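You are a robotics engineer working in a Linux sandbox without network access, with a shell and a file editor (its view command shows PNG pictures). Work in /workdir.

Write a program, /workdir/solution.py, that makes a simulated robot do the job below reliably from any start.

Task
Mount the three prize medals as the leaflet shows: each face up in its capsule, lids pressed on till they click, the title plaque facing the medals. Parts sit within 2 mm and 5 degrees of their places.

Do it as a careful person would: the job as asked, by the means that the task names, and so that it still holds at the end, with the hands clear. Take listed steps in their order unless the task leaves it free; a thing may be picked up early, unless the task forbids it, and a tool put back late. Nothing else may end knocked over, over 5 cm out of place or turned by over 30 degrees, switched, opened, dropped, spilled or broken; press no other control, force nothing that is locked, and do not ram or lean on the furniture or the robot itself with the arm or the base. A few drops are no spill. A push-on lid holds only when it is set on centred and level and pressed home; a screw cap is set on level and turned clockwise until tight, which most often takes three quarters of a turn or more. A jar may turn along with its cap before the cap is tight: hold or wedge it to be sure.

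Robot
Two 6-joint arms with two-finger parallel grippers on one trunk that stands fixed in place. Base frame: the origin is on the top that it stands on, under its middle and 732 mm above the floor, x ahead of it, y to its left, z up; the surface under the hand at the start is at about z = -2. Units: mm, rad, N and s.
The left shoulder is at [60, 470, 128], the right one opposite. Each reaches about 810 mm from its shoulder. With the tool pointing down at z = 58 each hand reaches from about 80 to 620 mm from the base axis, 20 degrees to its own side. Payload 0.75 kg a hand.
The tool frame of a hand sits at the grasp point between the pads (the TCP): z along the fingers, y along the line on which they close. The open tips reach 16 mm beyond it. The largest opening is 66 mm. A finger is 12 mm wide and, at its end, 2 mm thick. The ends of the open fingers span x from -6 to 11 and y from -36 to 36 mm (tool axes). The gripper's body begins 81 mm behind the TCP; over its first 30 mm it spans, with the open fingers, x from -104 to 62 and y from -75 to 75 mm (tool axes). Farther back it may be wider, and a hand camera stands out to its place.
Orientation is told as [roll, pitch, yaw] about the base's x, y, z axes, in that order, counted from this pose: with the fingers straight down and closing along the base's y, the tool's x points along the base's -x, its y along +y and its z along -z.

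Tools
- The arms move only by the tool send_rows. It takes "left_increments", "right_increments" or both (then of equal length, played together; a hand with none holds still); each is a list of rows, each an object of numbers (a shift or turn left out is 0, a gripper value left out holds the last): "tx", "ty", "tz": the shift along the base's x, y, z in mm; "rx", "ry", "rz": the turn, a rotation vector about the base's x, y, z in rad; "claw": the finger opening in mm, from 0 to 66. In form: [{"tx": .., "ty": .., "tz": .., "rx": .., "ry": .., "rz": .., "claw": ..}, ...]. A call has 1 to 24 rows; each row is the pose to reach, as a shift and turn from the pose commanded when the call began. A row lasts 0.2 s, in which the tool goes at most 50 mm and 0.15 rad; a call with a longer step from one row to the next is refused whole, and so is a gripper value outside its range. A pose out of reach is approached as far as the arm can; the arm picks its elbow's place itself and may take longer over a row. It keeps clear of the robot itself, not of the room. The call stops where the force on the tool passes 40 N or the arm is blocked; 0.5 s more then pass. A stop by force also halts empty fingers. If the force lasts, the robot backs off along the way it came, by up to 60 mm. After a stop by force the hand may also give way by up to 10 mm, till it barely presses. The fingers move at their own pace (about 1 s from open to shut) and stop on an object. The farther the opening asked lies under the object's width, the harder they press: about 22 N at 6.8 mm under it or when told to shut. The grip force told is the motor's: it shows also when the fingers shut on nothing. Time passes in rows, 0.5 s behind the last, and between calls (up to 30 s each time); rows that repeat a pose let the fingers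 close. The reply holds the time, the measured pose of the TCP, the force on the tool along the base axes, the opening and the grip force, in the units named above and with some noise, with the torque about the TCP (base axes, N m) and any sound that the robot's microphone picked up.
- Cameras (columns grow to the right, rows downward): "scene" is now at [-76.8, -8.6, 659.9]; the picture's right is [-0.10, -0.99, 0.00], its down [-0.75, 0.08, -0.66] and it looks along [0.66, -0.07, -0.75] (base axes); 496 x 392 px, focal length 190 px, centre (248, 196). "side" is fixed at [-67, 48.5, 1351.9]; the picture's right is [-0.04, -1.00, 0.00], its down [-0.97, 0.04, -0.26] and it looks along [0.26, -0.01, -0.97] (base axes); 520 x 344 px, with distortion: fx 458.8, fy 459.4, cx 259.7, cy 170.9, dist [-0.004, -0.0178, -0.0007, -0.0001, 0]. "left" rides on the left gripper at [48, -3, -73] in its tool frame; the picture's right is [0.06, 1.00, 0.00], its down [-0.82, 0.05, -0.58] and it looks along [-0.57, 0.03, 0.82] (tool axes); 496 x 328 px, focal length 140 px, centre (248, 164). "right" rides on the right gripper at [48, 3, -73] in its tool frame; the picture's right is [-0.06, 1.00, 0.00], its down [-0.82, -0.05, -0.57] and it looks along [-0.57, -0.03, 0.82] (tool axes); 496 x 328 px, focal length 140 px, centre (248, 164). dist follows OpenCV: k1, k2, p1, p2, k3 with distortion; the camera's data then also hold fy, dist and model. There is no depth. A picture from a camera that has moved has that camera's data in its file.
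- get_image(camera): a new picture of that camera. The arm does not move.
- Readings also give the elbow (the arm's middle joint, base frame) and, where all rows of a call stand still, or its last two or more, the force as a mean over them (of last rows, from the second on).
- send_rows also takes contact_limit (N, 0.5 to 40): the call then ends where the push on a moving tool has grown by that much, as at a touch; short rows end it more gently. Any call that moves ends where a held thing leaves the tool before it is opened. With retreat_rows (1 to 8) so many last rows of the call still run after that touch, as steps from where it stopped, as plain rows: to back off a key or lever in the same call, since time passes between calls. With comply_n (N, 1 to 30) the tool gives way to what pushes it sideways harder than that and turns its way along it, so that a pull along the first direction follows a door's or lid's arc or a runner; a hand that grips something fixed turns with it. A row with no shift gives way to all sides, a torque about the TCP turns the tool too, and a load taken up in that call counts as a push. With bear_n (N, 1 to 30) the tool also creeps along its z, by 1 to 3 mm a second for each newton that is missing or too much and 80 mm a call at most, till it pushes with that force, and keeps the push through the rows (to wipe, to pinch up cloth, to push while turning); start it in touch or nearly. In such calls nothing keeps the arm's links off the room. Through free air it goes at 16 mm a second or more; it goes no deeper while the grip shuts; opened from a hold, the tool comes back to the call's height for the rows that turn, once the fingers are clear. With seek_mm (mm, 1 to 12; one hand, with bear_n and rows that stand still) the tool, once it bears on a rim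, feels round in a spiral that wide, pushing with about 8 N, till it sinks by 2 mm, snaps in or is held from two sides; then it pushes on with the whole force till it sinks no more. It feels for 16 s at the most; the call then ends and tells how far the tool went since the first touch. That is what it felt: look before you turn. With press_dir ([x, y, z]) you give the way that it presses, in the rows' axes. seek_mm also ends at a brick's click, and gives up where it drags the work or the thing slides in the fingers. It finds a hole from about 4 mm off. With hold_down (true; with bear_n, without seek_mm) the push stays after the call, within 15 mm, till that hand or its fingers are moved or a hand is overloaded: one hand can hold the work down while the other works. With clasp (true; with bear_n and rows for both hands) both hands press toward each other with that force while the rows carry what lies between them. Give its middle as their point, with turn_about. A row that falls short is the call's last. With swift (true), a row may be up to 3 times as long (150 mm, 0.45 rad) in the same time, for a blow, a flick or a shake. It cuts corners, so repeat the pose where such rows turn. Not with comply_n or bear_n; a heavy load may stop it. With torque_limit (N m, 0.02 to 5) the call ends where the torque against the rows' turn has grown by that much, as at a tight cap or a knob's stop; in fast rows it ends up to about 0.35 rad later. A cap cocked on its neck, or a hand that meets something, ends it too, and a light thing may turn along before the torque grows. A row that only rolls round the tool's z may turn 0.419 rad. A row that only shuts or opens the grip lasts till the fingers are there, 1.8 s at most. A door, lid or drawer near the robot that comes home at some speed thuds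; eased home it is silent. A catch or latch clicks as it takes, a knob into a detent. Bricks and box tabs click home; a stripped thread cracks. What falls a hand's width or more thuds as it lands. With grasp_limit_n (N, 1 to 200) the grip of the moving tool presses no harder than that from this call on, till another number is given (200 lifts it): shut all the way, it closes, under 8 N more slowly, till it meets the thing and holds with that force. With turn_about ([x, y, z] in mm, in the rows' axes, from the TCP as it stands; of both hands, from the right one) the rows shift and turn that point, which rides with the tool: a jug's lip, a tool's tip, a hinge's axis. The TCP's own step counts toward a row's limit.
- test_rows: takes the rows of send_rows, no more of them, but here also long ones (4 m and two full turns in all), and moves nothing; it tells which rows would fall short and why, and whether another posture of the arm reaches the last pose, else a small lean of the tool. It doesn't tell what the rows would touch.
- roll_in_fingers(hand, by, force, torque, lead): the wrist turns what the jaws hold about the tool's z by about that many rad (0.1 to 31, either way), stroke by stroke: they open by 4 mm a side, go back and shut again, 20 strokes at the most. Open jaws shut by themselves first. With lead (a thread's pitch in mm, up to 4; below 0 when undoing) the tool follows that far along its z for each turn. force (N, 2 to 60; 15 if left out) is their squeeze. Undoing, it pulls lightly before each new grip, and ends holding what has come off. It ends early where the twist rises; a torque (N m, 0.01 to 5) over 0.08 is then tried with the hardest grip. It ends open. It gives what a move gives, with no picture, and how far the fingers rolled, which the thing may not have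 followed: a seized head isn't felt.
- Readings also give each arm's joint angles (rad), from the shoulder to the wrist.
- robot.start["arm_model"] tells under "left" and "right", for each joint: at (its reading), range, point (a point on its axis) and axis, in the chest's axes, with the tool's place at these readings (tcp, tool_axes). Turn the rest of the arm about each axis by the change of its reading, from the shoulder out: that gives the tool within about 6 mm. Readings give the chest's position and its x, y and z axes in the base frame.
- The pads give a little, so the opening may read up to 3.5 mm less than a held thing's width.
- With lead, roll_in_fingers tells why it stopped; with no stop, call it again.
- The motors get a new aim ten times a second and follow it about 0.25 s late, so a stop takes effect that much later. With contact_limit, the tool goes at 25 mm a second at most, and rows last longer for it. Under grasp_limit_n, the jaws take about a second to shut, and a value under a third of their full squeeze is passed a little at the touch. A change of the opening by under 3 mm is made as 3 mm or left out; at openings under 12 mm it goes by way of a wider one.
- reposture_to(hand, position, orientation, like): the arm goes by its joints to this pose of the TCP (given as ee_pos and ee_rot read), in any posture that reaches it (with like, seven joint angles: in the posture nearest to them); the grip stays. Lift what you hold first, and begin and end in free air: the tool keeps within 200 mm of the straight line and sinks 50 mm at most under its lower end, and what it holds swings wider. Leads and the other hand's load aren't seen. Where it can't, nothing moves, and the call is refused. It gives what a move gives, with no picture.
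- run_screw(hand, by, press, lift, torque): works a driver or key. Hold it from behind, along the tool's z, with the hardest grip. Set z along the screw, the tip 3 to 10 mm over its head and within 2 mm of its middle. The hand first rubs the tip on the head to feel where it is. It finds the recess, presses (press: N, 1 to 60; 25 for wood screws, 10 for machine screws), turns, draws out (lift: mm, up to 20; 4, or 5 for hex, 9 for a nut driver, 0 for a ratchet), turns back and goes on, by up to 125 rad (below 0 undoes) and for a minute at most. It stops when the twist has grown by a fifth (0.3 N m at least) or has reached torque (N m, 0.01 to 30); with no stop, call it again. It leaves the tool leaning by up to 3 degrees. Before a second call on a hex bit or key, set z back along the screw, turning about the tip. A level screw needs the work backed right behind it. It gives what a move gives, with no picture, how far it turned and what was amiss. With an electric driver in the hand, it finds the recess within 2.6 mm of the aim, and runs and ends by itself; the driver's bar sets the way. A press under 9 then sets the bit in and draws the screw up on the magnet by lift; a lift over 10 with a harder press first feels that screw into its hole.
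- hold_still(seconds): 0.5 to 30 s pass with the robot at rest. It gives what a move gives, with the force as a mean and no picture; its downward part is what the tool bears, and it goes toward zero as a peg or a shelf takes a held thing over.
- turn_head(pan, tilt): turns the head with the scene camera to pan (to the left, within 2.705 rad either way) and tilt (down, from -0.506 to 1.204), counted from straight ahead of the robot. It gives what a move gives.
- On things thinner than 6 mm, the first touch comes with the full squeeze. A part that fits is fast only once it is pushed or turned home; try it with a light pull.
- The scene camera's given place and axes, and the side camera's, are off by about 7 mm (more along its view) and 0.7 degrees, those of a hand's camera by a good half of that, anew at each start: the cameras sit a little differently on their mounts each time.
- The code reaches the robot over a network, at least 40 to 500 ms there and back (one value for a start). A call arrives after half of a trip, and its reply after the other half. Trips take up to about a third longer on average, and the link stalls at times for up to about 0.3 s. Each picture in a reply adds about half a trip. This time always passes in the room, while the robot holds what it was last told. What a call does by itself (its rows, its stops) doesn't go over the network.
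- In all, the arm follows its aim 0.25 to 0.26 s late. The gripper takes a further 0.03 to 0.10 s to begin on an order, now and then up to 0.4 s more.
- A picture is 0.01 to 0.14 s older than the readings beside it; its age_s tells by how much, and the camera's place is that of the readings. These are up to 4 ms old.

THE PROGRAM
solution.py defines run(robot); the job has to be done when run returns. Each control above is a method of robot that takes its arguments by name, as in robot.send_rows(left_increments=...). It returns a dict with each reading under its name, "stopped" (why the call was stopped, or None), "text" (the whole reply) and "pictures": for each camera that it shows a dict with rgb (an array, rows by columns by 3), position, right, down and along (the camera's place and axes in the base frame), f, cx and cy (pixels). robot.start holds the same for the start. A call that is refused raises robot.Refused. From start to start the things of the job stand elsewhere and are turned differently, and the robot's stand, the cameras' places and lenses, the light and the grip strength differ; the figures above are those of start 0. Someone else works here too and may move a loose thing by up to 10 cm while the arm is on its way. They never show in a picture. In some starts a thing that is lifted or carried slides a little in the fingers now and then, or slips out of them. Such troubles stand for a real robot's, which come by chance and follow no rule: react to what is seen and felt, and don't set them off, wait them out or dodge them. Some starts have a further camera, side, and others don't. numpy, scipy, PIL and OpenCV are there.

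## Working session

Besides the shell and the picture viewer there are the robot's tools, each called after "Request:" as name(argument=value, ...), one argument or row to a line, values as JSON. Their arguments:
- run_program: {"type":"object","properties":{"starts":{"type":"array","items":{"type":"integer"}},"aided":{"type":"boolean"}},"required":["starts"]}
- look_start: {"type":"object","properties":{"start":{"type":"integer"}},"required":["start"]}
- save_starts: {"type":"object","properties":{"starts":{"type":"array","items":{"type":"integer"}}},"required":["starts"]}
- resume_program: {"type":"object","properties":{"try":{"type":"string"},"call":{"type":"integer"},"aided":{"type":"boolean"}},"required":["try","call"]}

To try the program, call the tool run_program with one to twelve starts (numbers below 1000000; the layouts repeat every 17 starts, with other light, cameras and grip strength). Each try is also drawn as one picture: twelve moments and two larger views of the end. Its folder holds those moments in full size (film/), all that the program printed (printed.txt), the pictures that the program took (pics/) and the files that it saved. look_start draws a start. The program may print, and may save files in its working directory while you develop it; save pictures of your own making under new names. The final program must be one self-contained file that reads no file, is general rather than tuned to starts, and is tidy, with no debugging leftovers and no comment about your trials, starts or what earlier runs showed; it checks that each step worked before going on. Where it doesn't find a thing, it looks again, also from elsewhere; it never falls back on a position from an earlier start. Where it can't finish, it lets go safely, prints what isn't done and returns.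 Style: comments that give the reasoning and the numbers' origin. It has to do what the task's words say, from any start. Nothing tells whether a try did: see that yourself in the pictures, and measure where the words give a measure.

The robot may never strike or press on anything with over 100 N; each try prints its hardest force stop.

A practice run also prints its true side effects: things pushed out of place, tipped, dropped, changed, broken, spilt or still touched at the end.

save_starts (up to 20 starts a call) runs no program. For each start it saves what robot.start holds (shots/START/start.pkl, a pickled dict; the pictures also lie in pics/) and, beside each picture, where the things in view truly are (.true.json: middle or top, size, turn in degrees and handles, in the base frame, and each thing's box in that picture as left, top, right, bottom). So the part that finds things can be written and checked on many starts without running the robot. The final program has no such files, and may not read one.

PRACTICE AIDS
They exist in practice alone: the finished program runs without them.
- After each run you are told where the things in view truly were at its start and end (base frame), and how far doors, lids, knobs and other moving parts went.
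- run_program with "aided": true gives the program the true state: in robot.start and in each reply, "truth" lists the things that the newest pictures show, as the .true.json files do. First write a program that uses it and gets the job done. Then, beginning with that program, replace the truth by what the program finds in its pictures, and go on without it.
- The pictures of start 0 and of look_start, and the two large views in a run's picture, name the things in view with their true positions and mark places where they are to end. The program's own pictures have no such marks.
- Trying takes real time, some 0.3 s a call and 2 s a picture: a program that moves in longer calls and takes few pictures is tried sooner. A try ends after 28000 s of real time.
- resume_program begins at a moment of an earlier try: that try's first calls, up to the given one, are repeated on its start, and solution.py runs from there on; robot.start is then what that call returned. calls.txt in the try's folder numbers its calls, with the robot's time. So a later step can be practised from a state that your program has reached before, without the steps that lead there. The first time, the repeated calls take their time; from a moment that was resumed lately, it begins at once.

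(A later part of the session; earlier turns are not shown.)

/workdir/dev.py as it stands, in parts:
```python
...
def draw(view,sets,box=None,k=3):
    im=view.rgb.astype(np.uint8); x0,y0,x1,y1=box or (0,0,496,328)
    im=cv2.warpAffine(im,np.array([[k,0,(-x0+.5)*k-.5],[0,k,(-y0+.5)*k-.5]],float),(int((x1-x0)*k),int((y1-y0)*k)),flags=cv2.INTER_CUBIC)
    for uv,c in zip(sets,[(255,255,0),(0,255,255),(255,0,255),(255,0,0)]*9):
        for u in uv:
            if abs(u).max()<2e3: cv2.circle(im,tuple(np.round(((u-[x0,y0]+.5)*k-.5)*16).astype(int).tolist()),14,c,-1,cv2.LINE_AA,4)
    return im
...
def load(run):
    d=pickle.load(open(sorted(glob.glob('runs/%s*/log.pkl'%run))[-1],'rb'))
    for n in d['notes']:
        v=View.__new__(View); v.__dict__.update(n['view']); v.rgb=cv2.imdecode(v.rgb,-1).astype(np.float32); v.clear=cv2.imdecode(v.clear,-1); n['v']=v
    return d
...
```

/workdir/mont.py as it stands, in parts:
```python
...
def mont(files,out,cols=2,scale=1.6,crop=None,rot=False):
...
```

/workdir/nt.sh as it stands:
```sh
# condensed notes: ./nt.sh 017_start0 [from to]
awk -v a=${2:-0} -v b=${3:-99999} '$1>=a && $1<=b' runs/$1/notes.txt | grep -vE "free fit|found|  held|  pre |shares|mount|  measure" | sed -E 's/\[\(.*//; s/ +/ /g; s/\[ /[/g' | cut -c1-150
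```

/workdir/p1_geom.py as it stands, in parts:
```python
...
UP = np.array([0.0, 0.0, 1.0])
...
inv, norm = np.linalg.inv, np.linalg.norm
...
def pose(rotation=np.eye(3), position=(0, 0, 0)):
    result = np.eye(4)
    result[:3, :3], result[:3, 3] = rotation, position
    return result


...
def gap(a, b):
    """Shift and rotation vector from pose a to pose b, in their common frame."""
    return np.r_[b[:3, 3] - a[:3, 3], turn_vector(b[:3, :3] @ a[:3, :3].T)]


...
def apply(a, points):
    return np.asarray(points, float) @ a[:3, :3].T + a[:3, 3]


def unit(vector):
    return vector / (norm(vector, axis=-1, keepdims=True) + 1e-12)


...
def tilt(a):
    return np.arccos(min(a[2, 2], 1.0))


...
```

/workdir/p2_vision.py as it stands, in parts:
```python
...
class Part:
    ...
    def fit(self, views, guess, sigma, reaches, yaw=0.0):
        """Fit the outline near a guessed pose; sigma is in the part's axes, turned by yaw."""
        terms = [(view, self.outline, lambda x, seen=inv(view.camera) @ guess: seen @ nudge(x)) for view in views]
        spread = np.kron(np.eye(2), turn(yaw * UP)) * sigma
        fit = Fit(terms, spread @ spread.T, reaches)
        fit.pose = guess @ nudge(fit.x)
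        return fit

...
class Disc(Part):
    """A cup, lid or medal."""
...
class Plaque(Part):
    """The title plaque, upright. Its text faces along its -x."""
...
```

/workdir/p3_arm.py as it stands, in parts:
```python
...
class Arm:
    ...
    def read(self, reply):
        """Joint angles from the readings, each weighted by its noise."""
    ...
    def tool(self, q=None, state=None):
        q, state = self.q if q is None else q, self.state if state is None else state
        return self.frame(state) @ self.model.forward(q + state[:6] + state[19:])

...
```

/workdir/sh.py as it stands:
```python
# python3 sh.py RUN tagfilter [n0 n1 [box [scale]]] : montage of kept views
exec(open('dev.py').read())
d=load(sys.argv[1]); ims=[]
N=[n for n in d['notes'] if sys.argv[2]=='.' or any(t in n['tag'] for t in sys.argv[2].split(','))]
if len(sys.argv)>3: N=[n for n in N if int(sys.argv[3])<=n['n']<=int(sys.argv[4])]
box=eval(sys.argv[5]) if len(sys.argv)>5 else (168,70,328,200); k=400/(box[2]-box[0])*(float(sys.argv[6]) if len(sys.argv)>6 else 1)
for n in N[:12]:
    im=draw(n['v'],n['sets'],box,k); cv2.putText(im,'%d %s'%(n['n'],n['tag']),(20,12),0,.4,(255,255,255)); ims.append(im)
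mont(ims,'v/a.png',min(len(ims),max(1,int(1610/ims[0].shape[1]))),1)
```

```bash
cd /workdir && awk '($1>=292 && $1<=326)||($1>=451 && $1<=481)' runs/017_start0/notes.txt | grep -v "free fit" | sed -E 's/ +/ /g; s/\[ /[/g' | cut -c1-170; python3 sh.py 017_start0 held,pre 270 345 "(178,60,318,190)"
```

```text
292 after at [-10.5 0.6 27.7] t0.0 TRUE [-10.7 -0.9 26.9] t0 board [0.8 0.2] 0.03
292 PLAN small lid 0.89 right yaw 75.85 lean 0.12 direct True
294 measure 0.96 92 at [127. -195.4 0.6] t0.0 TRUE [128.1 -194.5 -0.1] t0 [(1, 1), (45, 45)]
297 measure 0.83 80 at [127.5 -195.8 -0.6] t0.0 TRUE [128.1 -194.5 -0.1] t0 [(0, 0), (38, 38)]
299 pre [-0. -0. -0.4] 0.89 err [0.1 0.6 0.5] miss [-0.1 -2.5 2.1 -3.3 -2.1 -2.3] trim [3.1 -3.3 5. -2.6 -5.3 0.4]
301 grip 42.70 jump [0.7 0.6 0.1]
303 shares 0.81 0.81 0.74
303 held [3.6 0.1 19.6] [-7.3 -0.1] 0.81 w 42.70 at [127.6 -194.6 24.4] t0.8 TRUE [128.8 -192.5 24.9] t0 [(0, 0), (37, 37)]
305 shares 0.74 0.74 0.73
305 held [3.8 0.1 19.2] [-7.2 -0. ] 0.74 w 42.70 at [-11.1 74.3 51.5] t6.4 TRUE [-10.5 76. 51.9] t7 [(30, 30), (22, 22)]
308 shares 0.69 0.64 0.64
308 held [3.7 0.1 18.9] [-7.2 -0. ] 0.69 w 42.70 at [-9.2 76.8 40.2] t6.5 TRUE [-7.8 78.4 40.9] t7 [(26, 26), (20, 20)]
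308 hover [1.5 0.3] 4.75 [0. 0.2 -0. ]
310 shares 0.65 0.64 0.65
310 held [3.8 0.1 18.8] [-7.1 -0. ] 0.65 w 42.70 at [-10.8 76.3 38.2] t6.8 TRUE [-9.7 78.2 38.9] t8 [(24, 25), (19, 19)]
310 hover [0. 0.1] 2.70 [0.2 -0.3 -0.3]
311 bite [-0.6 -0.5 -2. ] F [0.3 -2.6 2.2]
312 slid [0.3 0.8 -6.4] of [0.6 2.5 0. ] F [1.6 3. 2.9]
314 shares 0.43 0.55 0.50
314 held [5.2 0.4 14.3] [-11.2 -0.3] 0.55 w 42.60 at [-11.9 73.7 31.4] t2.2 TRUE [-9.8 77.8 27.9] t0 [(25, 25), (18, 18)]
314 sunk [-1.3 -3.4 3.7] of [0.6 2.5 0. ] tips 29.54 F [0.4 -0.3 3.8]
316 shares 0.60 0.66 0.63
316 held [5.3 0.4 14.5] [-11.2 -0.4] 0.60 w 42.60 at [-12.2 73.4 44. ] t1.7 TRUE [-10.8 77.7 40.9] t1 [(24, 24), (20, 20)]
318 shares 0.62 0.66 0.64
318 held [5.2 0.4 14.4] [-11.1 -0.5] 0.62 w 42.60 at [-11.3 75.9 38. ] t6.5 TRUE [-9.9 80.1 34.9] t4 [(22, 23), (19, 19)]
318 hover [0. -0.4] 2.54 [0. 0.2 -0.1]
319 bite [-0.6 0. 0.7] F [0.8 -4.2 3.1]
320 slid [0. 1.3 0.2] of [0.6 2.5 0. ] F [-1.6 -7.2 3.7]
322 shares 0.37 0.31 0.64
322 held [6. 0.5 15.2] [-20.6 -1.5] 0.64 w 42.60 at [-10. 77.9 34. ] t2.6 TRUE [-8.4 81.7 31.9] t6 [(22, 22), (19, 19)]
322 sunk [0.5 0.8 6.3] of [0.6 2.5 0. ] tips 32.79 F [1.1 -0.2 8.4]
324 shares 0.60 0.60 0.62
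324 held [6.1 0.5 15.1] [-20.6 -1.6] 0.60 w 42.60 at [-10.3 78. 45.9] t3.3 TRUE [-8.4 81.6 43.9] t7 [(26, 27), (21, 21)]
326 shares 0.59 0.63 0.63
326 held [6. 0.4 15. ] [-20.7 -1.7] 0.59 w 42.60 at [-10.6 75.4 37.7] t6.5 TRUE [-8.8 79.2 35.9] t3 [(23, 23), (21, 21)]
326 hover [-0.4 -0.6] 2.17 [0. -0.1 0.1]
451 after at [-10.9 -77.3 27.7] t0.0 TRUE [-9.6 -79.2 27.9] t0 board [0.2 0.1] 0.21
451 TROUBLE medium lid Trouble('it does not sit in its seat')
451 PLAN title plaque 0.34 left yaw -90.71 lean 0.00 direct True
455 measure 0.71 60 at [132.3 213.7 -3.4] t0.3 TRUE [132.6 215.2 0.4] t0 y0 [(2, 3), (58, 58)]
458 measure 0.62 71 at [132.9 213.6 -3. ] t1.2 TRUE [133. 215.2 0.4] t0 y0 [(0, 0), (39, 39)]
460 pre [1.1 0.1 0. ] 0.68 err [0.5 0.4 0.4] miss [0.9 -1.5 4.4 0.6 -4.9 -4.1] trim [-9.3 -11.9 6.2 17.5 4.3 -16.6]
462 grip 3.50 jump [-0.9 -1.1 -1.6]
464 shares 0.80 0.73 0.68
464 held [3.2 0.5 34.4] [0.9 -1.9] 0.80 w 3.50 at [133.7 213.1 15.5] t3.2 TRUE [133.6 214.4 18.4] t1 y0 [(0, 0), (16, 16)]
466 held [3.1 0.5 34.4] [0.9 -1.9] 0.86 w 3.50 at [40.2 -1.1 39.1] t3.8 TRUE [41.5 -0.5 41.4] t4 y0 [(9, 10), (13, 13)]
469 held [3.2 0.5 34.4] [0.9 -1.9] 0.91 w 3.50 at [40.3 -3.5 28.5] t4.0 TRUE [41.7 -2.6 30.4] t4 y0 [(8, 8), (14, 14)]
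469 hover [1.6 -1.9] -1.35 [0.9 -0.3 -0.1]
471 shares 0.70 0.70 0.76
471 held [3.1 0.7 34.4] [0.9 -1.8] 0.70 w 3.50 at [38.9 -2. 31.3] t4.6 TRUE [39.4 -0.9 33.5] t5 y0 [(8, 9), (13, 13)]
471 hover [-0.1 0. ] 1.51 [0.3 0.1 -0.2]
472 bite [-1.5 0.9 -3.8] F [-0.1 2. 1.4]
473 slid [-3. 1.5 -4.1] of [-0. 3.6 -0. ] F [-2.7 3.4 -1.5]
475 shares 0.80 0.56 0.66
475 held [2.6 0.2 34.3] [0.9 -1.9] 0.80 w 3.50 at [37.1 -1. 17.8] t3.2 TRUE [38.2 0.3 20.4] t3 y0 [(10, 10), (13, 13)]
475 sunk [-1.7 -1. 1.8] of [-0. 3.6 -0. ] tips 36.17 F [-2.3 0.4 2.3]
477 shares 0.79 0.86 0.74
477 held [2.6 0.6 34.3] [0.9 -1.9] 0.79 w 3.50 at [39.5 -2.3 30.4] t2.5 TRUE [40.5 -1.2 33.4] t3 y0 [(9, 9), (13, 13)]
479 shares 0.63 0.77 0.79
479 held [1.1 1.3 38.5] [7.9 -1.4] 0.79 w 3.50 at [38.6 -4.6 26.5] t11.8 TRUE [38.3 -3. 33.7] t5 y0 [(8, 9), (13, 13)]
479 hover [0.7 -3.3] -3.27 [-6.9 0.3 -1.5]
481 shares 0.78 0.90 0.84
481 held [-5.3 2.1 43.2] [24.9 -2.8] 0.90 w 3.50 at [39.3 -8.9 29.3] t22.9 TRUE [39. -7. 42.7] t2 y1 [(10, 10), (15, 15)]
481 hover [1.2 -7.1] -0.50 [-17.9 -1.8 -0.4]
481 TROUBLE title plaque Trouble('out of reach')
```

View /workdir/v/a.png

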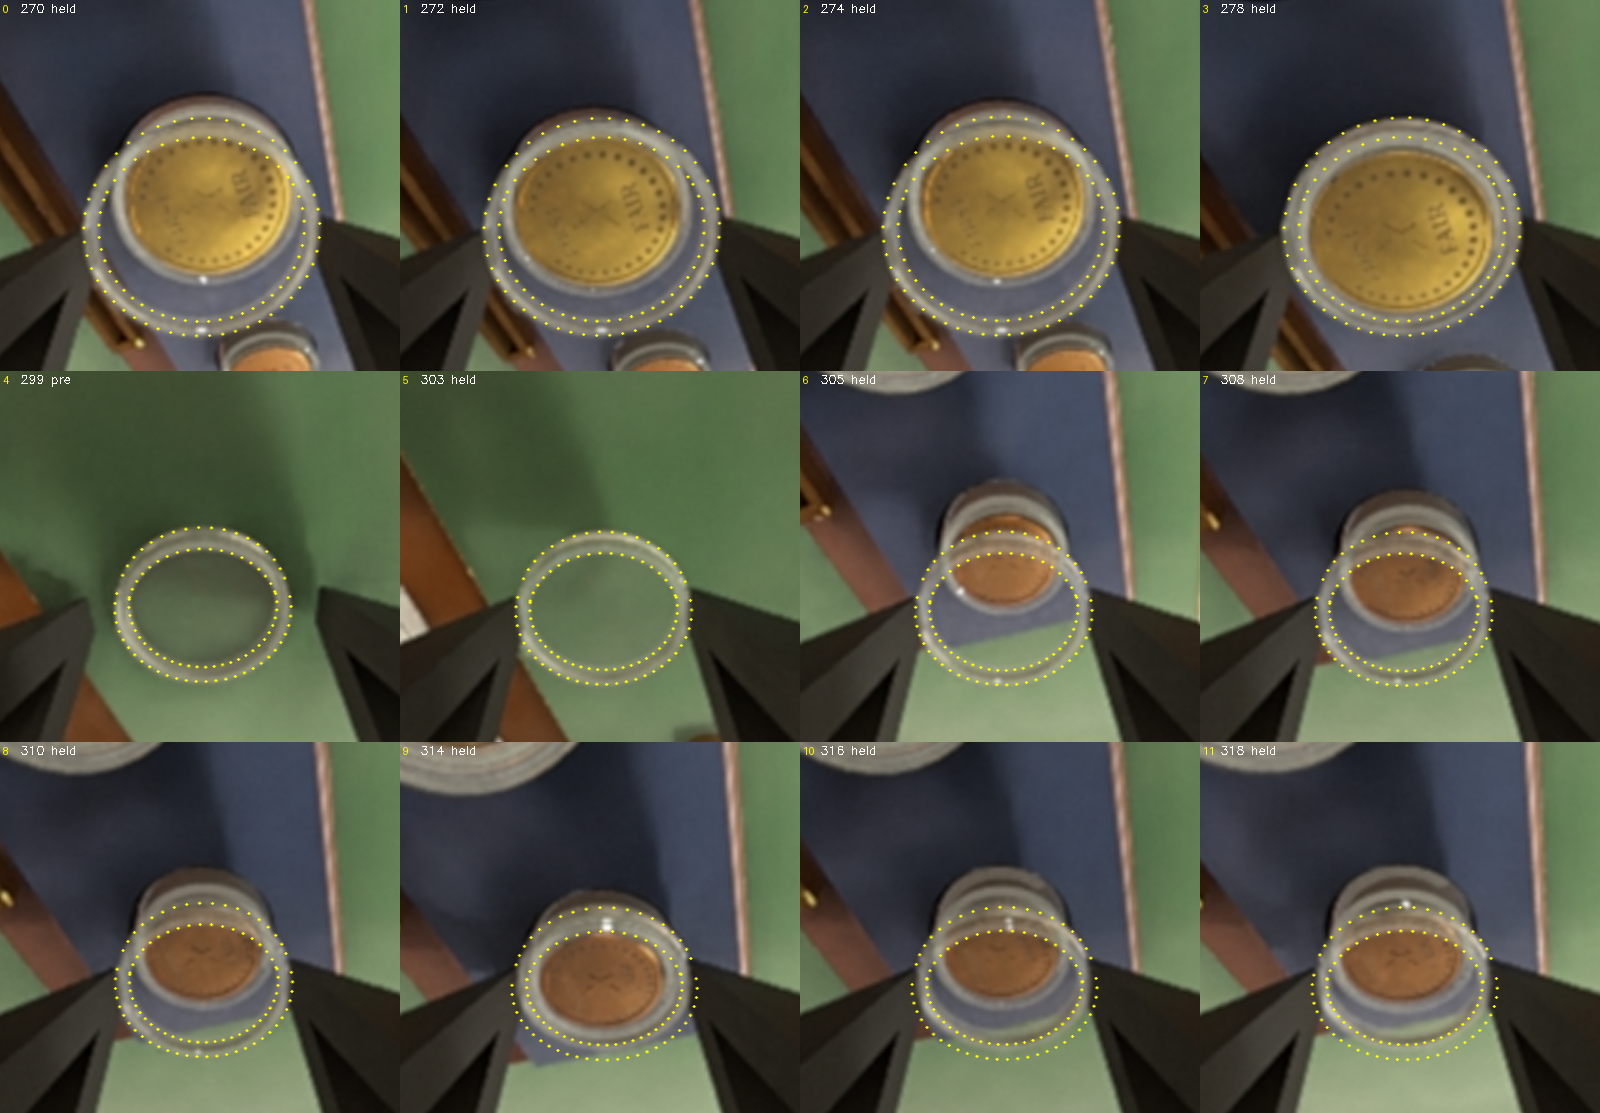

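```bash
cd /workdir && awk '($1>=436 && $1<=450)' runs/017_start0/notes.txt | grep -E "held|touch" | sed -E 's/ +/ /g; s/\[ /[/g' | cut -c1-170; ./nt.sh 017_start1 20 | grep -vE "hover|bite|slid|cup at"; python3 sh.py 017_start0 held,pre,measure 452 481 "(168,20,328,230)"
```

```text
436 held [5. -0.1 20.7] [-4.7 0.2] 0.63 w 49.80 at [-11.2 -78.3 38.3] t5.7 TRUE [-10.6 -76.9 39.9] t9 [(32, 35), (22, 22)]
440 held [6. -0.4 20.6] [-4.7 0.2] 0.52 w 49.80 at [-11.4 -77.5 28.4] t5.5 TRUE [-10.8 -75.9 31.9] t4 [(32, 36), (20, 20)]
449 touch 4.86 F [-1.2 -5.5 11.3] at [-10.9 -77.3 27.7] t0.0 TRUE [-10.9 -76.3 30.9] t5
24 right [-0.5 -0.3 0.4 4.8 0.2 -1.5] [-1.6 -0.7 0. ] [
24 PLAN large cup 0.33 left yaw -45.14 lean 0.12 direct True
30 TROUBLE large cup Trouble('it is not where it was')
30 PLAN large cup 0.37 left yaw -67.42 lean 0.12 direct True
40 grip 51.10 jump [-0.2 0.8 -0.2]
51 sunk [-0.4 0.7 0.4] of [-0.9 2.4 -0. ] tips 24.08 F [-1.3 3.9 3.4]
56 verify 0.98 [-0.2 0.6 0.1] 0.39 at [-10.6 0.6 16.1] t0.4 TRUE [-10.1 -0. 15.9] t0 
56 PLAN small cup 0.58 left yaw -107.39 lean 0.00 direct True
65 grip 37.20 jump [-0.3 -0. -0.2]
78 sunk [-0.4 0.8 3. ] of [-1.1 2.4 -0. ] tips 26.29 F [0.7 1. 4.3]
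86 sunk [-0.6 1.1 0.5] of [-1.1 2.4 -0. ] tips 22.77 F [-0.9 2.3 5.7]
91 verify 0.99 [0. 0.2 0.4] 0.38 at [-10.5 76.1 16.4] t0.4 TRUE [-10.6 75. 15.9] t0 
91 PLAN medium cup 1.60 left yaw -90.48 lean -0.50 direct False
100 grip 44.40 jump [-0.7 0.8 0. ]
112 PLAN medium cup 0.03 right yaw 83.13 lean 0.00 direct True
122 grip 44.40 jump [-0.2 -0.2 0.3]
133 sunk [0.1 -1. 0.1] of [-1.2 -2.3 -0. ] tips 25.52 F [1.9 0. 3.6]
138 verify 0.96 [-0. -0.7 0.8] 0.65 at [-10.6 -78.7 16.8] t0.7 TRUE [-10.4 -79. 15.9] t0 
138 PLAN large medal 0.04 right yaw 61.95 lean 0.00 direct True
151 grip 44.20 jump [-0.3 -0.1 0.2]
160 !! send_rows None stopped in row 3 (right hand): the held thing left the tool; the commanded pose is now the measured one
160 TROUBLE large medal Trouble('the arm stopped: stopped in row 3 (right hand): the held thing left the tool; the commanded pose is now the measured 
203 PLAN small medal 0.07 right yaw 68.87 lean 0.00 direct True
212 grip 30.50 jump [0. -0.3 -0.4]
222 sunk [-1.8 -3.4 7.8] of [-0.9 -2.2 -0. ] tips 33.33 F [-1. -4.2 3.1]
229 sunk [0.8 -0.8 5.4] of [-0.9 -2.2 -0. ] tips 33.24 F [0.1 1.1 5.2]
238 touch -0.47 F [-1. -2.9 6.2] at [-10.4 76.1 27.7] t0.0 TRUE [-10.5 74. 27.9] t0 y-3
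240 after at [-10.4 76.1 27.7] t0.0 TRUE [-10.5 74. 27.9] t0 y-3 board [-1. -0.7] -0.27
240 PLAN medium medal 1.19 right yaw 59.72 lean 0.25 direct True
251 grip 37.20 jump [0.1 0.4 0.2]
263 sunk [-0.4 -0.1 4.9] of [-1.2 -2.1 -0. ] tips 33.54 F [-0.4 -2.3 4.5]
272 touch -0.79 F [-0.5 -2.4 7.1] at [-10.4 -78.6 27.7] t0.0 TRUE [-10.3 -79.1 27.9] t0 y7
274 after at [-10.4 -78.6 27.7] t0.0 TRUE [-10.3 -79.1 27.9] t0 y7 board [-0.3 -1. ] 0.01
274 PLAN large lid 0.35 right yaw -7.52 lean 0.00 direct True
295 TROUBLE large lid Trouble('the hand does not come to rest round it')
295 PLAN large lid 0.47 right yaw -51.14 lean 0.00 direct True
296 TROUBLE large lid Trouble('the arm fell short')
298 PLAN large lid 0.47 right yaw -51.14 lean 0.00 direct True
301 TROUBLE large lid Trouble('the arm fell short')
303 PLAN large lid 0.34 right yaw -7.93 lean 0.00 direct True
314 grip 57.10 jump [-1.9 0.7 3. ]
326 sunk [-0.5 -0.2 2.3] of [1. 2.4 0. ] tips 35.39 F [0.3 -0.6 5.7]
338 sunk [-0.8 -0.2 1.3] of [1. 2.4 0. ] tips 32.60 F [-0.8 -3.6 6.3]
347 touch 3.23 F [-1.8 -6.1 11.2] at [-10.5 0.5 27.7] t0.0 TRUE [-11. -0.1 30.9] t7
349 after at [-10.5 0.5 27.7] t0.0 TRUE [-11. -1.1 27.9] t0 board [-0.5 -2.2] -0.06
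349 TROUBLE large lid Trouble('it does not sit in its seat')
349 PLAN small lid 0.04 right yaw 43.73 lean 0.00 direct True
358 grip 43.00 jump [-1.5 -1.7 0.6]
371 sunk [-1.1 -0.1 -3.2] of [0.9 2.4 0. ] tips 29.50 F [-1.5 -3.1 2.3]
380 touch -0.36 F [-2.5 -7.6 6.8] at [-10.4 76.1 27.7] t0.0 TRUE [-10.5 75. 27.9] t1
381 press 6 [2.4 5.9 10.6] 0 [0.3 0. 0.2 0.3 1.2 0. ]
382 press 10 [1.3 1.9 14.9] 0 [-1.3 1.1 0.2 5.3 5.1 -0.1]
383 !! send_rows snap None
383 press 14 [2.3 2.1 18.8] 1 [-4.5 2. 0.2 12.2 2.7 1.8]
386 after at [-10.4 76.1 27.7] t0.0 TRUE [-10.5 75. 26.9] t0 board [-0.5 -1.2] 0.01
386 PLAN medium lid 0.73 right yaw 151.82 lean 0.12 direct True
395 grip 49.90 jump [-1.7 -2. 1.6]
407 sunk [-1.6 -2.6 -1.1] of [1.2 2.3 0. ] tips 30.59 F [1.4 -0.5 3.5]
416 touch -0.51 F [0.6 -0.9 6.4] at [-10.4 -78.6 27.7] t0.0 TRUE [-10.4 -78.1 27.9] t0
417 press 6 [0.4 -1.2 5.4] 0 [-0.1 -0. 0.1 1.9 6.1 0.1]
418 press 10 [1.9 1. 13.9] 0 [-1. 1. -0.2 4.4 6.3 -0. ]
419 !! send_rows snap None
419 press 14 [2.1 2.5 18.7] 1 [-4.5 3.2 -0.4 10. 2.2 -0.1]
422 after at [-10.4 -78.6 27.7] t0.0 TRUE [-10.3 -79.1 26.9] t0 board [-0.4 -0.7] 0.09
422 PLAN title plaque 1.05 left yaw -90.21 lean 0.12 direct True
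432 grip 3.60 jump [-1.1 1.2 -2.4]
449 sunk [-0.3 2.2 -6.8] of [-0. 3.6 -0. ] tips 32.68 F [-0.6 2. 3.1]
455 verify 0.57 [-4.7 0.6 -0.5] 11.82 at [34.1 0.6 15.5] t11.8 TRUE [35.3 13.6 22.7] t8 y1 
457 END real 788.29 cpu 42.46
```

View /workdir/v/a.png

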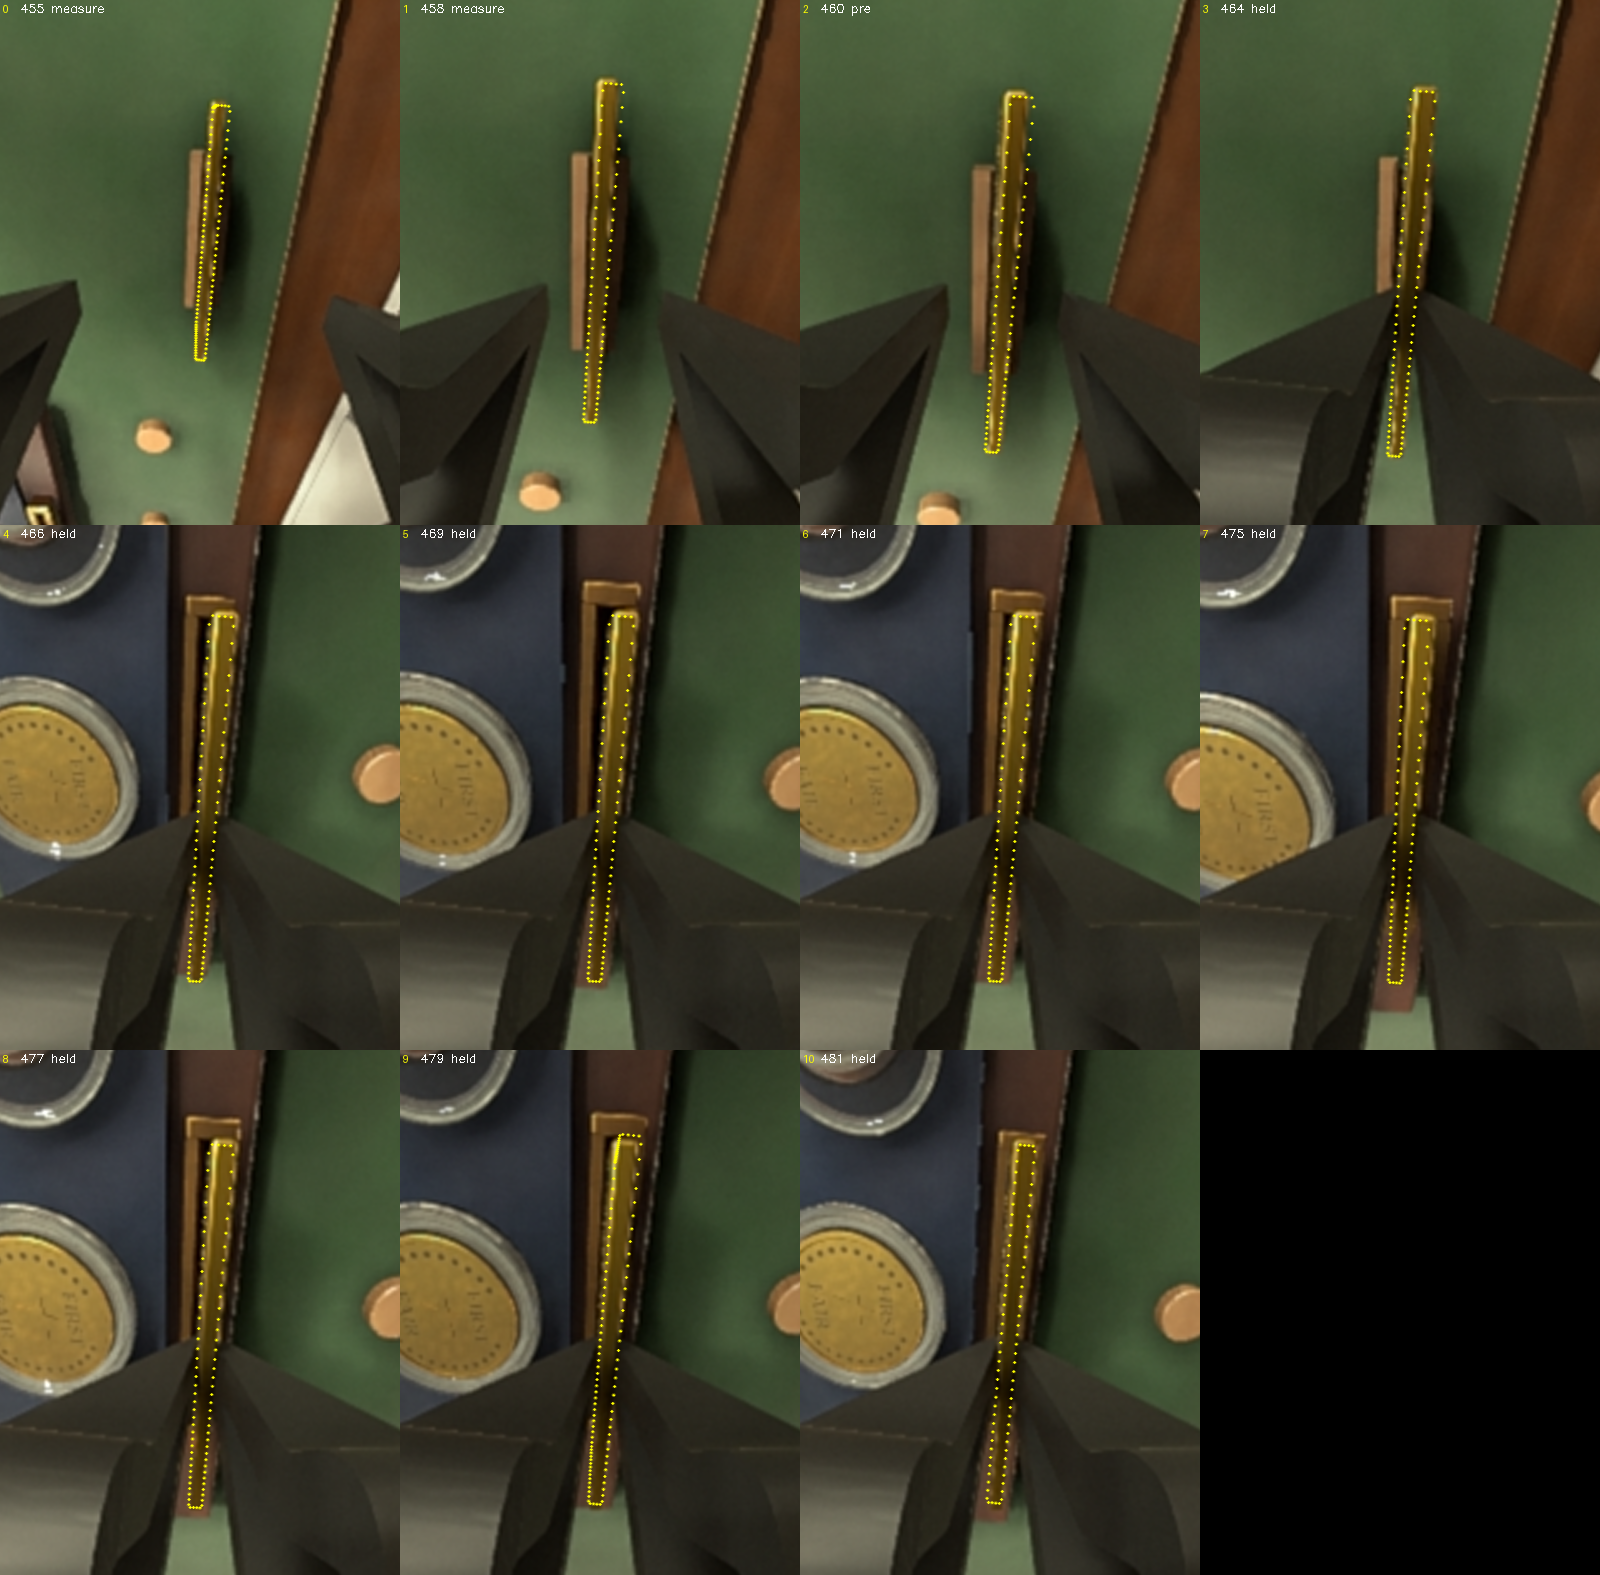

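```bash
cd /workdir && f() { awk -v a=$2 -v b=$3 '$1>=a && $1<=b' runs/$1/notes.txt | grep -vE "free fit|shares" | sed -E 's/ +/ /g; s/\[ /[/g; s/miss.*//; s/\[\(.*//' | cut -c1-150; }; f 017_start0 109 150; echo; f 017_start1 140 161;  cat > t2.py <<'E'
import pickle
for r,ns in (('017_start0',(124,125)),('017_start1',(158,160)),('016_start0',(231,233))):
    d=pickle.load(open('runs/%s/log.pkl'%r,'rb'))
    for n in ns:
        c=d['calls'][n-1]; h='right' if '017' in r else 'left'
        print(r,n,c[0],len(c[1].get(h+'_increments',[])),{k:v for k,v in c[2].items() if k in('clock',h+'_ee_pos',h+'_gripper_width',h+'_finger_force',h+'_force')}); 
    print(c[2]['text'][:300].replace('\n',' | '))
E
python3 t2.py
```

```text
109 verify 1.00 [-0.8 0.1 -0.1] 0.27 at [-10.9 -77.3 15.9] t0.3 TRUE [-10.8 -77.3 15.9] t0 
109 cup at [-0.5 0.7 -0. ]
109 PLAN large medal 0.05 right yaw 56.69 lean 0.00 direct True
113 measure 1.00 48 at [109.9 -90.6 9.3] t0.0 TRUE [110.1 -89.8 8.9] t0 y0 
116 measure 1.00 48 at [109.1 -91. 9.5] t0.0 TRUE [110.1 -89.8 8.9] t0 y0 
118 pre [-0.2 -0.1 -0.1] 0.92 err [-1.1 0.1 0.9] 
120 pre [0.4 -0. 0. ] 0.94 err [-0.6 0.8 -0.8] 
122 pre [0.1 0.1 -0. ] 0.92 err [0.5 -0.9 0.1] 
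124 grip 44.20 jump [0.2 -0.4 -0.4]
125 !! send_rows None stopped in row 5 (right hand): the held thing left the tool; the commanded pose is now the measured one
125 TROUBLE large medal Trouble('the arm stopped: stopped in row 5 (right hand): the held thing left the tool; the commanded pose is now the measured 
136 found large medal 0.34 1.00 at [109.7 -92.9 8.9] t0.9 TRUE [110.4 -92.8 8.9] t0 y2
136 PLAN large medal 0.05 right yaw 56.57 lean 0.00 direct True
138 measure 1.00 48 at [110.5 -93.3 9.3] t0.0 TRUE [110.5 -92.8 8.9] t0 y2 
141 measure 0.98 47 at [109.9 -93.6 9.4] t0.0 TRUE [110.5 -92.8 8.9] t0 y2 
143 pre [-0.1 0.1 -0.2] 0.94 err [-1.2 -0.5 1.1] 
145 pre [0. 0.1 -0.3] 0.92 err [-1. -0.6 -0.6] 
147 grip 44.20 jump [0.5 0.4 -0.5]
149 held [2.7 0. 16.6] [-0.2 -0.2] 0.97 w 44.20 at [109.8 -94.3 31.2] t1.2 TRUE [110.4 -92.8 30.9] t0 y2 

140 measure 0.94 45 at [108.8 -90.8 8.1] t0.0 TRUE [110.1 -90.1 8.9] t0 y0 
143 measure 0.94 45 at [109.4 -91. 8.2] t0.1 TRUE [110.1 -90.1 8.9] t0 y0 
145 pre [0.2 0.7 -0.4] 0.92 err [-1.2 -0.1 -1.5] 
147 pre [-0.3 -0.4 0.1] 0.98 err [1.1 -0.7 1.2] 
149 pre [0.3 0.2 -0.3] 0.94 err [-0.2 -0.4 0.5] 
151 grip 44.20 jump [-0.3 -0.1 0.2]
153 held [2.9 -0.1 18.5] [-0.5 -0.1] 1.00 w 44.20 at [109.6 -91.4 32. ] t1.6 TRUE [110.1 -91.1 33.9] t0 y7 
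155 held [2.9 0.1 18.4] [-0.5 -0.2] 0.86 w 44.20 at [-10.3 1.6 49.8] t5.6 TRUE [-9.9 1.2 49.9] t7 y7 
158 held [2.9 0.1 18.4] [-0.5 -0.2] 0.92 w 44.20 at [-9.7 1.4 38. ] t5.3 TRUE [-9.9 1.2 37.9] t6 y7 
158 hover [0. -0.7] 2.80 [-0.2 0.1 -0. ]
160 !! send_rows None stopped in row 3 (right hand): the held thing left the tool; the commanded pose is now the measured one
160 TROUBLE large medal Trouble('the arm stopped: stopped in row 3 (right hand): the held thing left the tool; the commanded pose is now the measured 
017_start0 124 send_rows 1 {'clock': 203.8, 'right_ee_pos': [374.3, -82.1, 40.5], 'right_force': [0.7, 0.2, -0.5], 'right_gripper_width': 44.2, 'right_finger_force': 10.0}
017_start0 125 send_rows 5 {'clock': 206.1, 'right_ee_pos': [374.4, -83.6, 64.2], 'right_force': [-0.7, -1.2, -0.6], 'right_gripper_width': 20.3, 'right_finger_force': 0.1}
clock: 206.1 | left_ee_pos: [290.2, 429.7, 241.7] | left_ee_rot: [0.0, -0.007, 0.0] | left_force: [1.6, 0.5, 1.4] | left_torque: [-0.02, 0.09, -0.01] | left_gripper_width: 65.9 | left_finger_force: 0.0 | left_joint angles: [0.176, -0.417, 0.0, 1.937, -0.002, 1.616, 0.175] | left_elbow: [-6.1, 482.1, 426.1] | right_ee
017_start1 158 get_image 0 {}
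017_start1 160 send_rows 3 {'clock': 261.0, 'right_ee_pos': [248.4, -60.3, 55.0], 'right_force': [0.2, -2.4, 0.8], 'right_gripper_width': 9.6, 'right_finger_force': 0.1}
clock: 261.0 | left_ee_pos: [290.0, 430.4, 238.4] | left_ee_rot: [0.0, 0.002, -0.004] | left_force: [2.4, -1.0, 2.1] | left_torque: [0.06, 0.06, 0.04] | left_gripper_width: 66.0 | left_finger_force: 0.1 | left_joint angles: [0.171, -0.414, 0.0, 1.946, 0.0, 1.611, 0.168] | left_elbow: [-5.0, 480.9, 427.0] | right_ee_p
016_start0 231 send_rows 10 {'clock': 361.1, 'left_ee_pos': [252.0, -69.2, 67.4], 'left_force': [1.3, -0.3, 2.6], 'left_gripper_width': 37.1, 'left_finger_force': 10.7}
016_start0 233 send_rows 10 {'clock': 364.1, 'left_ee_pos': [252.1, -69.2, 69.3], 'left_force': [-1.2, 3.2, -0.7], 'left_gripper_width': 8.2, 'left_finger_force': 0.2}
clock: 364.1 | left_ee_pos: [252.1, -69.2, 69.3] | left_ee_rot: [0.005, -0.18, -1.147] | left_force: [-1.2, 3.2, -0.7] | left_torque: [-0.07, -0.07, 0.01] | left_gripper_width: 8.2 | left_finger_force: 0.2 | left_joint angles: [1.236, 0.714, 0.0, 1.026, -0.023, 1.223, 0.094] | left_elbow: [139.1, 242.1, 316.1] | righ
```

```bash
cd /workdir && cat >> dev.py <<'E'
def tname(p): return 'title plaque' if p.kind=='plaque' else dict(small='bronze',medium='silver',large='gold')[p.size]+' prize medal' if p.kind=='medal' else f'{p.size} capsule {p.kind}'
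def mkpart(name): return Plaque() if 'plaque' in name else Disc(*name.split()[::-1])
def true_pos(n,part,P): return apply(inv(n['S']),n['truth'][tname(part)]['centre'])-P[:3,2]*part.height/2
E
cat > t2.py <<'E'
exec(open('dev.py').read())
np.set_printoptions(precision=1)
for r in ('017_start0','017_start1'):
    d=load(r); last=None; cnt=0
    for n in d['notes']:
        if n['tag']=='pre': pre=n; cnt=0
        if n['tag']!='held' or not n['held']: continue
        name,held,gy=n['held'][0]; p=mkpart(name); v=n['v']; cnt+=1
        if cnt>3 or p.kind=='plaque': continue
        h0=inv(pre['v'].tool)@pre['poses'][name]; h0[1,3]=0
        a=unit(-v.tool[:3,0]*[1,1,0]); B=np.array([a,np.cross(UP,a),UP])
        P0=v.tool@h0; T=true_pos(n,p,P0)
        f=p.fit([v],P0,(1.5,.5,1.5,.004,.004,.001),(3,2,2),gy)
        f2=p.fit([v],P0,(1.5,.5,1.5,.004,.1,.001),(3,2,2),gy)
        if cnt==1: print(r[-1],name,'pre',B@(pre['poses'][name][:3,3]-true_pos(pre,p,pre['poses'][name])))
        print('    ',n['n'],'kin',B@(P0[:3,3]-T),'fit',B@(f.pose[:3,3]-T),'%.2f'%f.share,'free',B@(f2.pose[:3,3]-T),'%.1f'%(57.3*gap(P0,f2.pose)[3:]@B[1]),'%.2f'%f2.share,' tilt %.1f/%d'%(tilt(P0)*57.3,n['truth'][tname(p)]['tilt']))
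E
python3 t2.py
```

```text
0 large cup pre [-0.4 -0.3  0.1]
     36 kin [ 0.4 -0.3 -0.5] fit [-0.3 -0.4 -0.4] 0.92 free [-0.2 -0.4 -0.6] -0.7 0.92  tilt 0.2/0
     38 kin [ 0.4  0.1 -0.3] fit [-0.4 -0.  -0.2] 0.88 free [-0.2  0.  -0.4] -0.6 0.88  tilt 5.2/5
     41 kin [0.4 0.4 0.2] fit [-0.4  0.3  0.3] 0.89 free [-0.2  0.3  0.1] -0.5 0.88  tilt 5.4/6
0 small cup pre [-1.  -0.6 -0.7]
     61 kin [-0.7  0.5 -1. ] fit [-0.5  0.4 -1.2] 0.89 free [-0.6  0.4 -1.2] 0.1 0.88  tilt 0.3/0
     63 kin [-0.2  0.2  0.1] fit [-0.1  0.2  0.2] 0.93 free [0.  0.2 0.1] -0.3 0.93  tilt 7.4/8
     66 kin [-1.   0.1 -0. ] fit [-0.9 -0.   0. ] 0.90 free [-0.7 -0.  -0.1] -0.4 0.91  tilt 7.5/8
0 medium cup pre [-0.6 -0.2 -0.6]
     94 kin [-0.9  0.1 -1.2] fit [-0.8 -0.  -1.5] 0.96 free [-0.6 -0.  -1.6] -0.2 0.96  tilt 0.4/0
     97 kin [-0.3 -0.2 -0.1] fit [-0.4 -0.3 -0.2] 0.96 free [-0.3 -0.3 -0.3] -0.1 0.97  tilt 6.4/7
     100 kin [ 0.7 -0.1 -0.3] fit [ 0.6 -0.1 -0.3] 0.99 free [ 0.5 -0.1 -0.3] 0.1 0.99  tilt 6.2/6
0 large medal pre [-0.8  0.1 -0. ]
     149 kin [-1.1 -0.3 -0.4] fit [-1.6 -0.3  0.4] 0.94 free [-2.2 -0.4  1.5] 2.3 0.94  tilt 1.0/0
     151 kin [-0.3  0.4 -0.8] fit [-1.   0.4  0.3] 0.78 free [-0.8  0.4 -0.1] -0.9 0.78  tilt 5.4/6
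     154 kin [-0.3  0.4 -0.6] fit [-1.2  0.3  0.5] 0.81 free [-1.1  0.3  0.4] -0.2 0.81  tilt 5.6/6
0 small medal pre [ 0.1  0.4 -1.4]
     188 kin [ 2.  -0.3 -1.4] fit [ 0.9 -0.2 -2.3] 0.94 free [ 0.5 -0.3 -1.6] 1.1 0.97  tilt 2.1/1
     190 kin [ 1.8  0.6 -0.8] fit [ 0.3  0.5 -1. ] 0.88 free [ 0.4  0.5 -1.1] -0.1 0.91  tilt 6.5/8
     193 kin [ 1.4  0.2 -0.5] fit [-0.2  0.1 -0.7] 0.97 free [-0.2  0.1 -0.6] 0.1 0.97  tilt 6.3/8
0 medium medal pre [-0.5 -0.3 -1.4]
     225 kin [-1.3  0.2 -3.2] fit [-0.9  0.1 -1.9] 0.94 free [-0.9  0.1 -2. ] -0.1 0.94  tilt 3.2/1
     227 kin [-0.7 -0.1 -1.9] fit [-0.5 -0.1 -0.6] 0.82 free [-0.3 -0.1 -0.8] -0.3 0.82  tilt 4.7/7
     230 kin [-1.  -0.3 -1.6] fit [-1.  -0.4 -0.1] 0.94 free [-0.8 -0.4 -0.2] -0.3 0.97  tilt 5.1/7
0 large lid pre [-2.3  1.8 -2.4]
     264 kin [-2.3  1.3 -2. ] fit [-1.8  1.1 -1.1] 0.73 free [-2.   1.1 -0.9] 0.5 0.73  tilt 16.8/16
     267 kin [-1.   1.  -2.5] fit [-0.4  0.5 -2.2] 0.60 free [-1.1  0.7 -1.6] 2.4 0.58  tilt 4.8/5
     270 kin [-1.1  1.  -3.1] fit [-0.6  0.5 -2.6] 0.56 free [-1.2  0.7 -1.9] 1.9 0.58  tilt 4.9/5
0 small lid pre [-1.4  0.3 -1. ]
     303 kin [-3.2  0.6 -0.9] fit [-2.5  0.6 -0.3] 0.80 free [-2.9  0.6 -0.5] 2.0 0.75  tilt 0.6/0
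     305 kin [-2.3 -0.  -1.3] fit [-2.   0.1 -0.2] 0.74 free [-2.1  0.  -0.7] 1.4 0.65  tilt 6.4/7
     308 kin [-2.3  0.9 -1.8] fit [-1.8  1.  -0.7] 0.69 free [-2.6  0.9 -1.3] 3.5 0.68  tilt 6.5/7
0 medium lid pre [ 0.1 -0.9 -1. ]
     426 kin [-0.2 -1.2 -1.4] fit [-0.8 -1.2 -1.1] 0.74 free [-0.7 -1.3 -1.2] -0.3 0.74  tilt 25.8/27
     429 kin [-1.1 -0.1 -0.8] fit [-1.7 -0.2 -1.3] 0.62 free [-2.  -0.2 -1.1] 1.3 0.63  tilt 5.6/5
     432 kin [-0.3  0.3 -1.5] fit [-0.7  0.1 -2.1] 0.57 free [-1.3  0.2 -1.6] 3.5 0.59  tilt 5.8/5
1 large cup pre [-0.1 -0.4 -0. ]
     42 kin [-0.7  0.3 -0.1] fit [0.1 0.4 0.1] 0.96 free [ 0.2  0.4 -0. ] -0.3 0.96  tilt 0.7/0
     44 kin [-1.   0.  -0.2] fit [-0.3  0.1  0.2] 0.93 free [-0.2  0.1  0.1] -0.1 0.93  tilt 4.8/6
     47 kin [-1.5 -0.1 -0.3] fit [-0.8 -0.   0.1] 0.95 free [-0.7 -0.   0.1] -0.1 0.95  tilt 5.3/6
1 small cup pre [-2.5  1.7 -1.3]
     67 kin [-2.7  1.7 -2.3] fit [-2.8  1.9 -2. ] 0.94 free [-3.1  1.8 -1.6] 0.8 0.93  tilt 23.4/25
     69 kin [-0.2 -0.2 -0. ] fit [-0.2  0.1 -0. ] 0.93 free [-0.6  0.1  0.3] 0.8 0.93  tilt 7.3/7
     72 kin [-0.8 -0.1 -0.6] fit [-0.8  0.2 -0.5] 0.94 free [-1.2  0.2 -0.3] 0.7 0.91  tilt 7.7/7
1 medium cup pre [-0.1  0.8 -0.5]
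     102 kin [-1.   0.4 -0.6] fit [-0.4  0.5 -0.5] 1.00 free [-0.4  0.5 -0.5] -0.1 0.99  tilt 28.1/29
     104 kin [-1.7 -0.5  0.3] fit [-1.1 -0.4  0.4] 1.00 free [-0.9 -0.4  0.4] -0.8 0.97  tilt 20.1/21
     106 kin [-1.5 -0.3  0.4] fit [-0.8 -0.2  0.4] 0.99 free [-0.7 -0.2  0.4] -0.9 0.99  tilt 20.0/21
1 medium cup pre [1.9 0.6 1.4]
     124 kin [1.5 0.7 0.7] fit [2.1 0.7 0.8] 0.93 free [2.1 0.7 0.7] -0.1 0.93  tilt 0.7/0
     126 kin [-0.6 -0.3 -1.2] fit [-0.1 -0.3 -0.8] 0.88 free [ 0.1 -0.3 -1. ] -0.5 0.88  tilt 6.4/7
     129 kin [ 0.   0.  -0.6] fit [ 0.6  0.  -0.4] 0.89 free [ 0.6  0.  -0.4] -0.3 0.89  tilt 6.2/7
1 large medal pre [-0.6  0.2 -1.3]
     153 kin [-0.5  0.4 -1.9] fit [-0.6  0.3 -1.8] 1.00 free [-0.9  0.3 -0.9] 2.1 0.97  tilt 1.6/0
     155 kin [ 0.2  0.4 -0.2] fit [ 0.2  0.5 -0.1] 0.86 free [0.1 0.5 0.1] 0.4 0.89  tilt 5.6/7
     158 kin [ 0.4 -0.2  0.1] fit [ 0.3 -0.1  0.1] 0.92 free [ 0.5 -0.1 -0.2] -0.6 0.92  tilt 5.2/6
1 small medal pre [-0.5 -0.3 -1.3]
     214 kin [-0.7 -0.5 -2. ] fit [-0.1 -0.6 -2.2] 0.94 free [-0.3 -0.6 -1.7] 1.4 1.00  tilt 0.3/0
     216 kin [ 0.2 -0.6 -0.8] fit [ 0.8 -0.7 -1.1] 0.91 free [ 0.8 -0.6 -1. ] 0.5 0.91  tilt 8.0/8
     219 kin [ 0.1 -0.2 -0.4] fit [ 0.6  0.  -0.2] 0.97 free [ 0.1 -0.   0.5] 1.9 0.97  tilt 8.0/8
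1 medium medal pre [-0.   0.1 -1. ]
     253 kin [-1.   0.3 -2.1] fit [ 0.2  0.3 -1.5] 0.97 free [-0.2  0.3 -1. ] 0.9 1.00  tilt 1.8/0
     255 kin [-1.8  0.5 -1.2] fit [-0.3  0.5 -1. ] 0.74 free [-0.8  0.5 -0.5] 0.9 0.74  tilt 6.4/8
     258 kin [-1.8 -0.3 -0.5] fit [-0.4 -0.3 -0.2] 0.91 free [-1.2 -0.3  0.5] 1.3 0.91  tilt 6.5/8
1 large lid pre [-0.8  1.6 -3.7]
     316 kin [-3.2  1.4 -1.1] fit [-3.7  1.7 -0.1] 0.55 free [-2.8  2.3 -1.8] -3.2 0.61  tilt 21.0/23
     319 kin [-3.7 -0.4 -0.7] fit [-2.9 -0.6 -0.9] 0.48 free [-1.8  0.1 -3.2] -5.2 0.62  tilt 4.6/5
     322 kin [-3.1 -0.6 -0.7] fit [-1.6 -0.3 -1.9] 0.57 free [-2.6  0.  -2.3] -7.3 0.66  tilt 5.0/5
1 small lid pre [-1.2  0.2 -2.4]
     360 kin [-4.  -0.5 -2.1] fit [-5.3 -0.4  2.2] 0.58 free [-2.9 -0.3 -1.5] -7.9 0.62  tilt 1.1/0
     362 kin [-3.8 -0.9 -2.3] fit [-5.5 -0.4  1.7] 0.55 free [-3.2 -0.7 -1.2] -6.2 0.67  tilt 5.6/7
     365 kin [-3.8 -0.1 -2.9] fit [-5.1  0.3  0.5] 0.52 free [-3.8  0.1 -1.2] -5.7 0.67  tilt 6.5/8
1 medium lid pre [-0.2 -1.2 -1.9]
     397 kin [-1.7  0.  -0.1] fit [-0.9 -0.3 -1.8] 0.62 free [-0.9 -0.4 -1.9] -0.4 0.63  tilt 26.8/27
     400 kin [-2.3  0.3 -1.1] fit [-0.5  0.3 -3.3] 0.77 free [-0.8  0.3 -3.1] 1.3 0.77  tilt 5.5/6
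     403 kin [-2.8 -0.2 -1.4] fit [-0.9 -0.3 -3.4] 0.75 free [-1.2 -0.3 -3.3] 1.0 0.81  tilt 5.8/6
```

```bash
cd /workdir && cat > t2.py <<'E'
exec(open('dev.py').read())
ims=[]
for r,ns in (('017_start0',(264,303,426,429)),('017_start1',(316,356,360,397))):
    d=load(r)
    for n in d['notes']:
        if n['n'] in ns and n['tag'] in('held','pre'):
            ims.append(draw(n['v'],[],(198,80,298,185),5))
mont(ims,'v/a.png',4,1)
E
python3 t2.py
```

```text
(no output)
```

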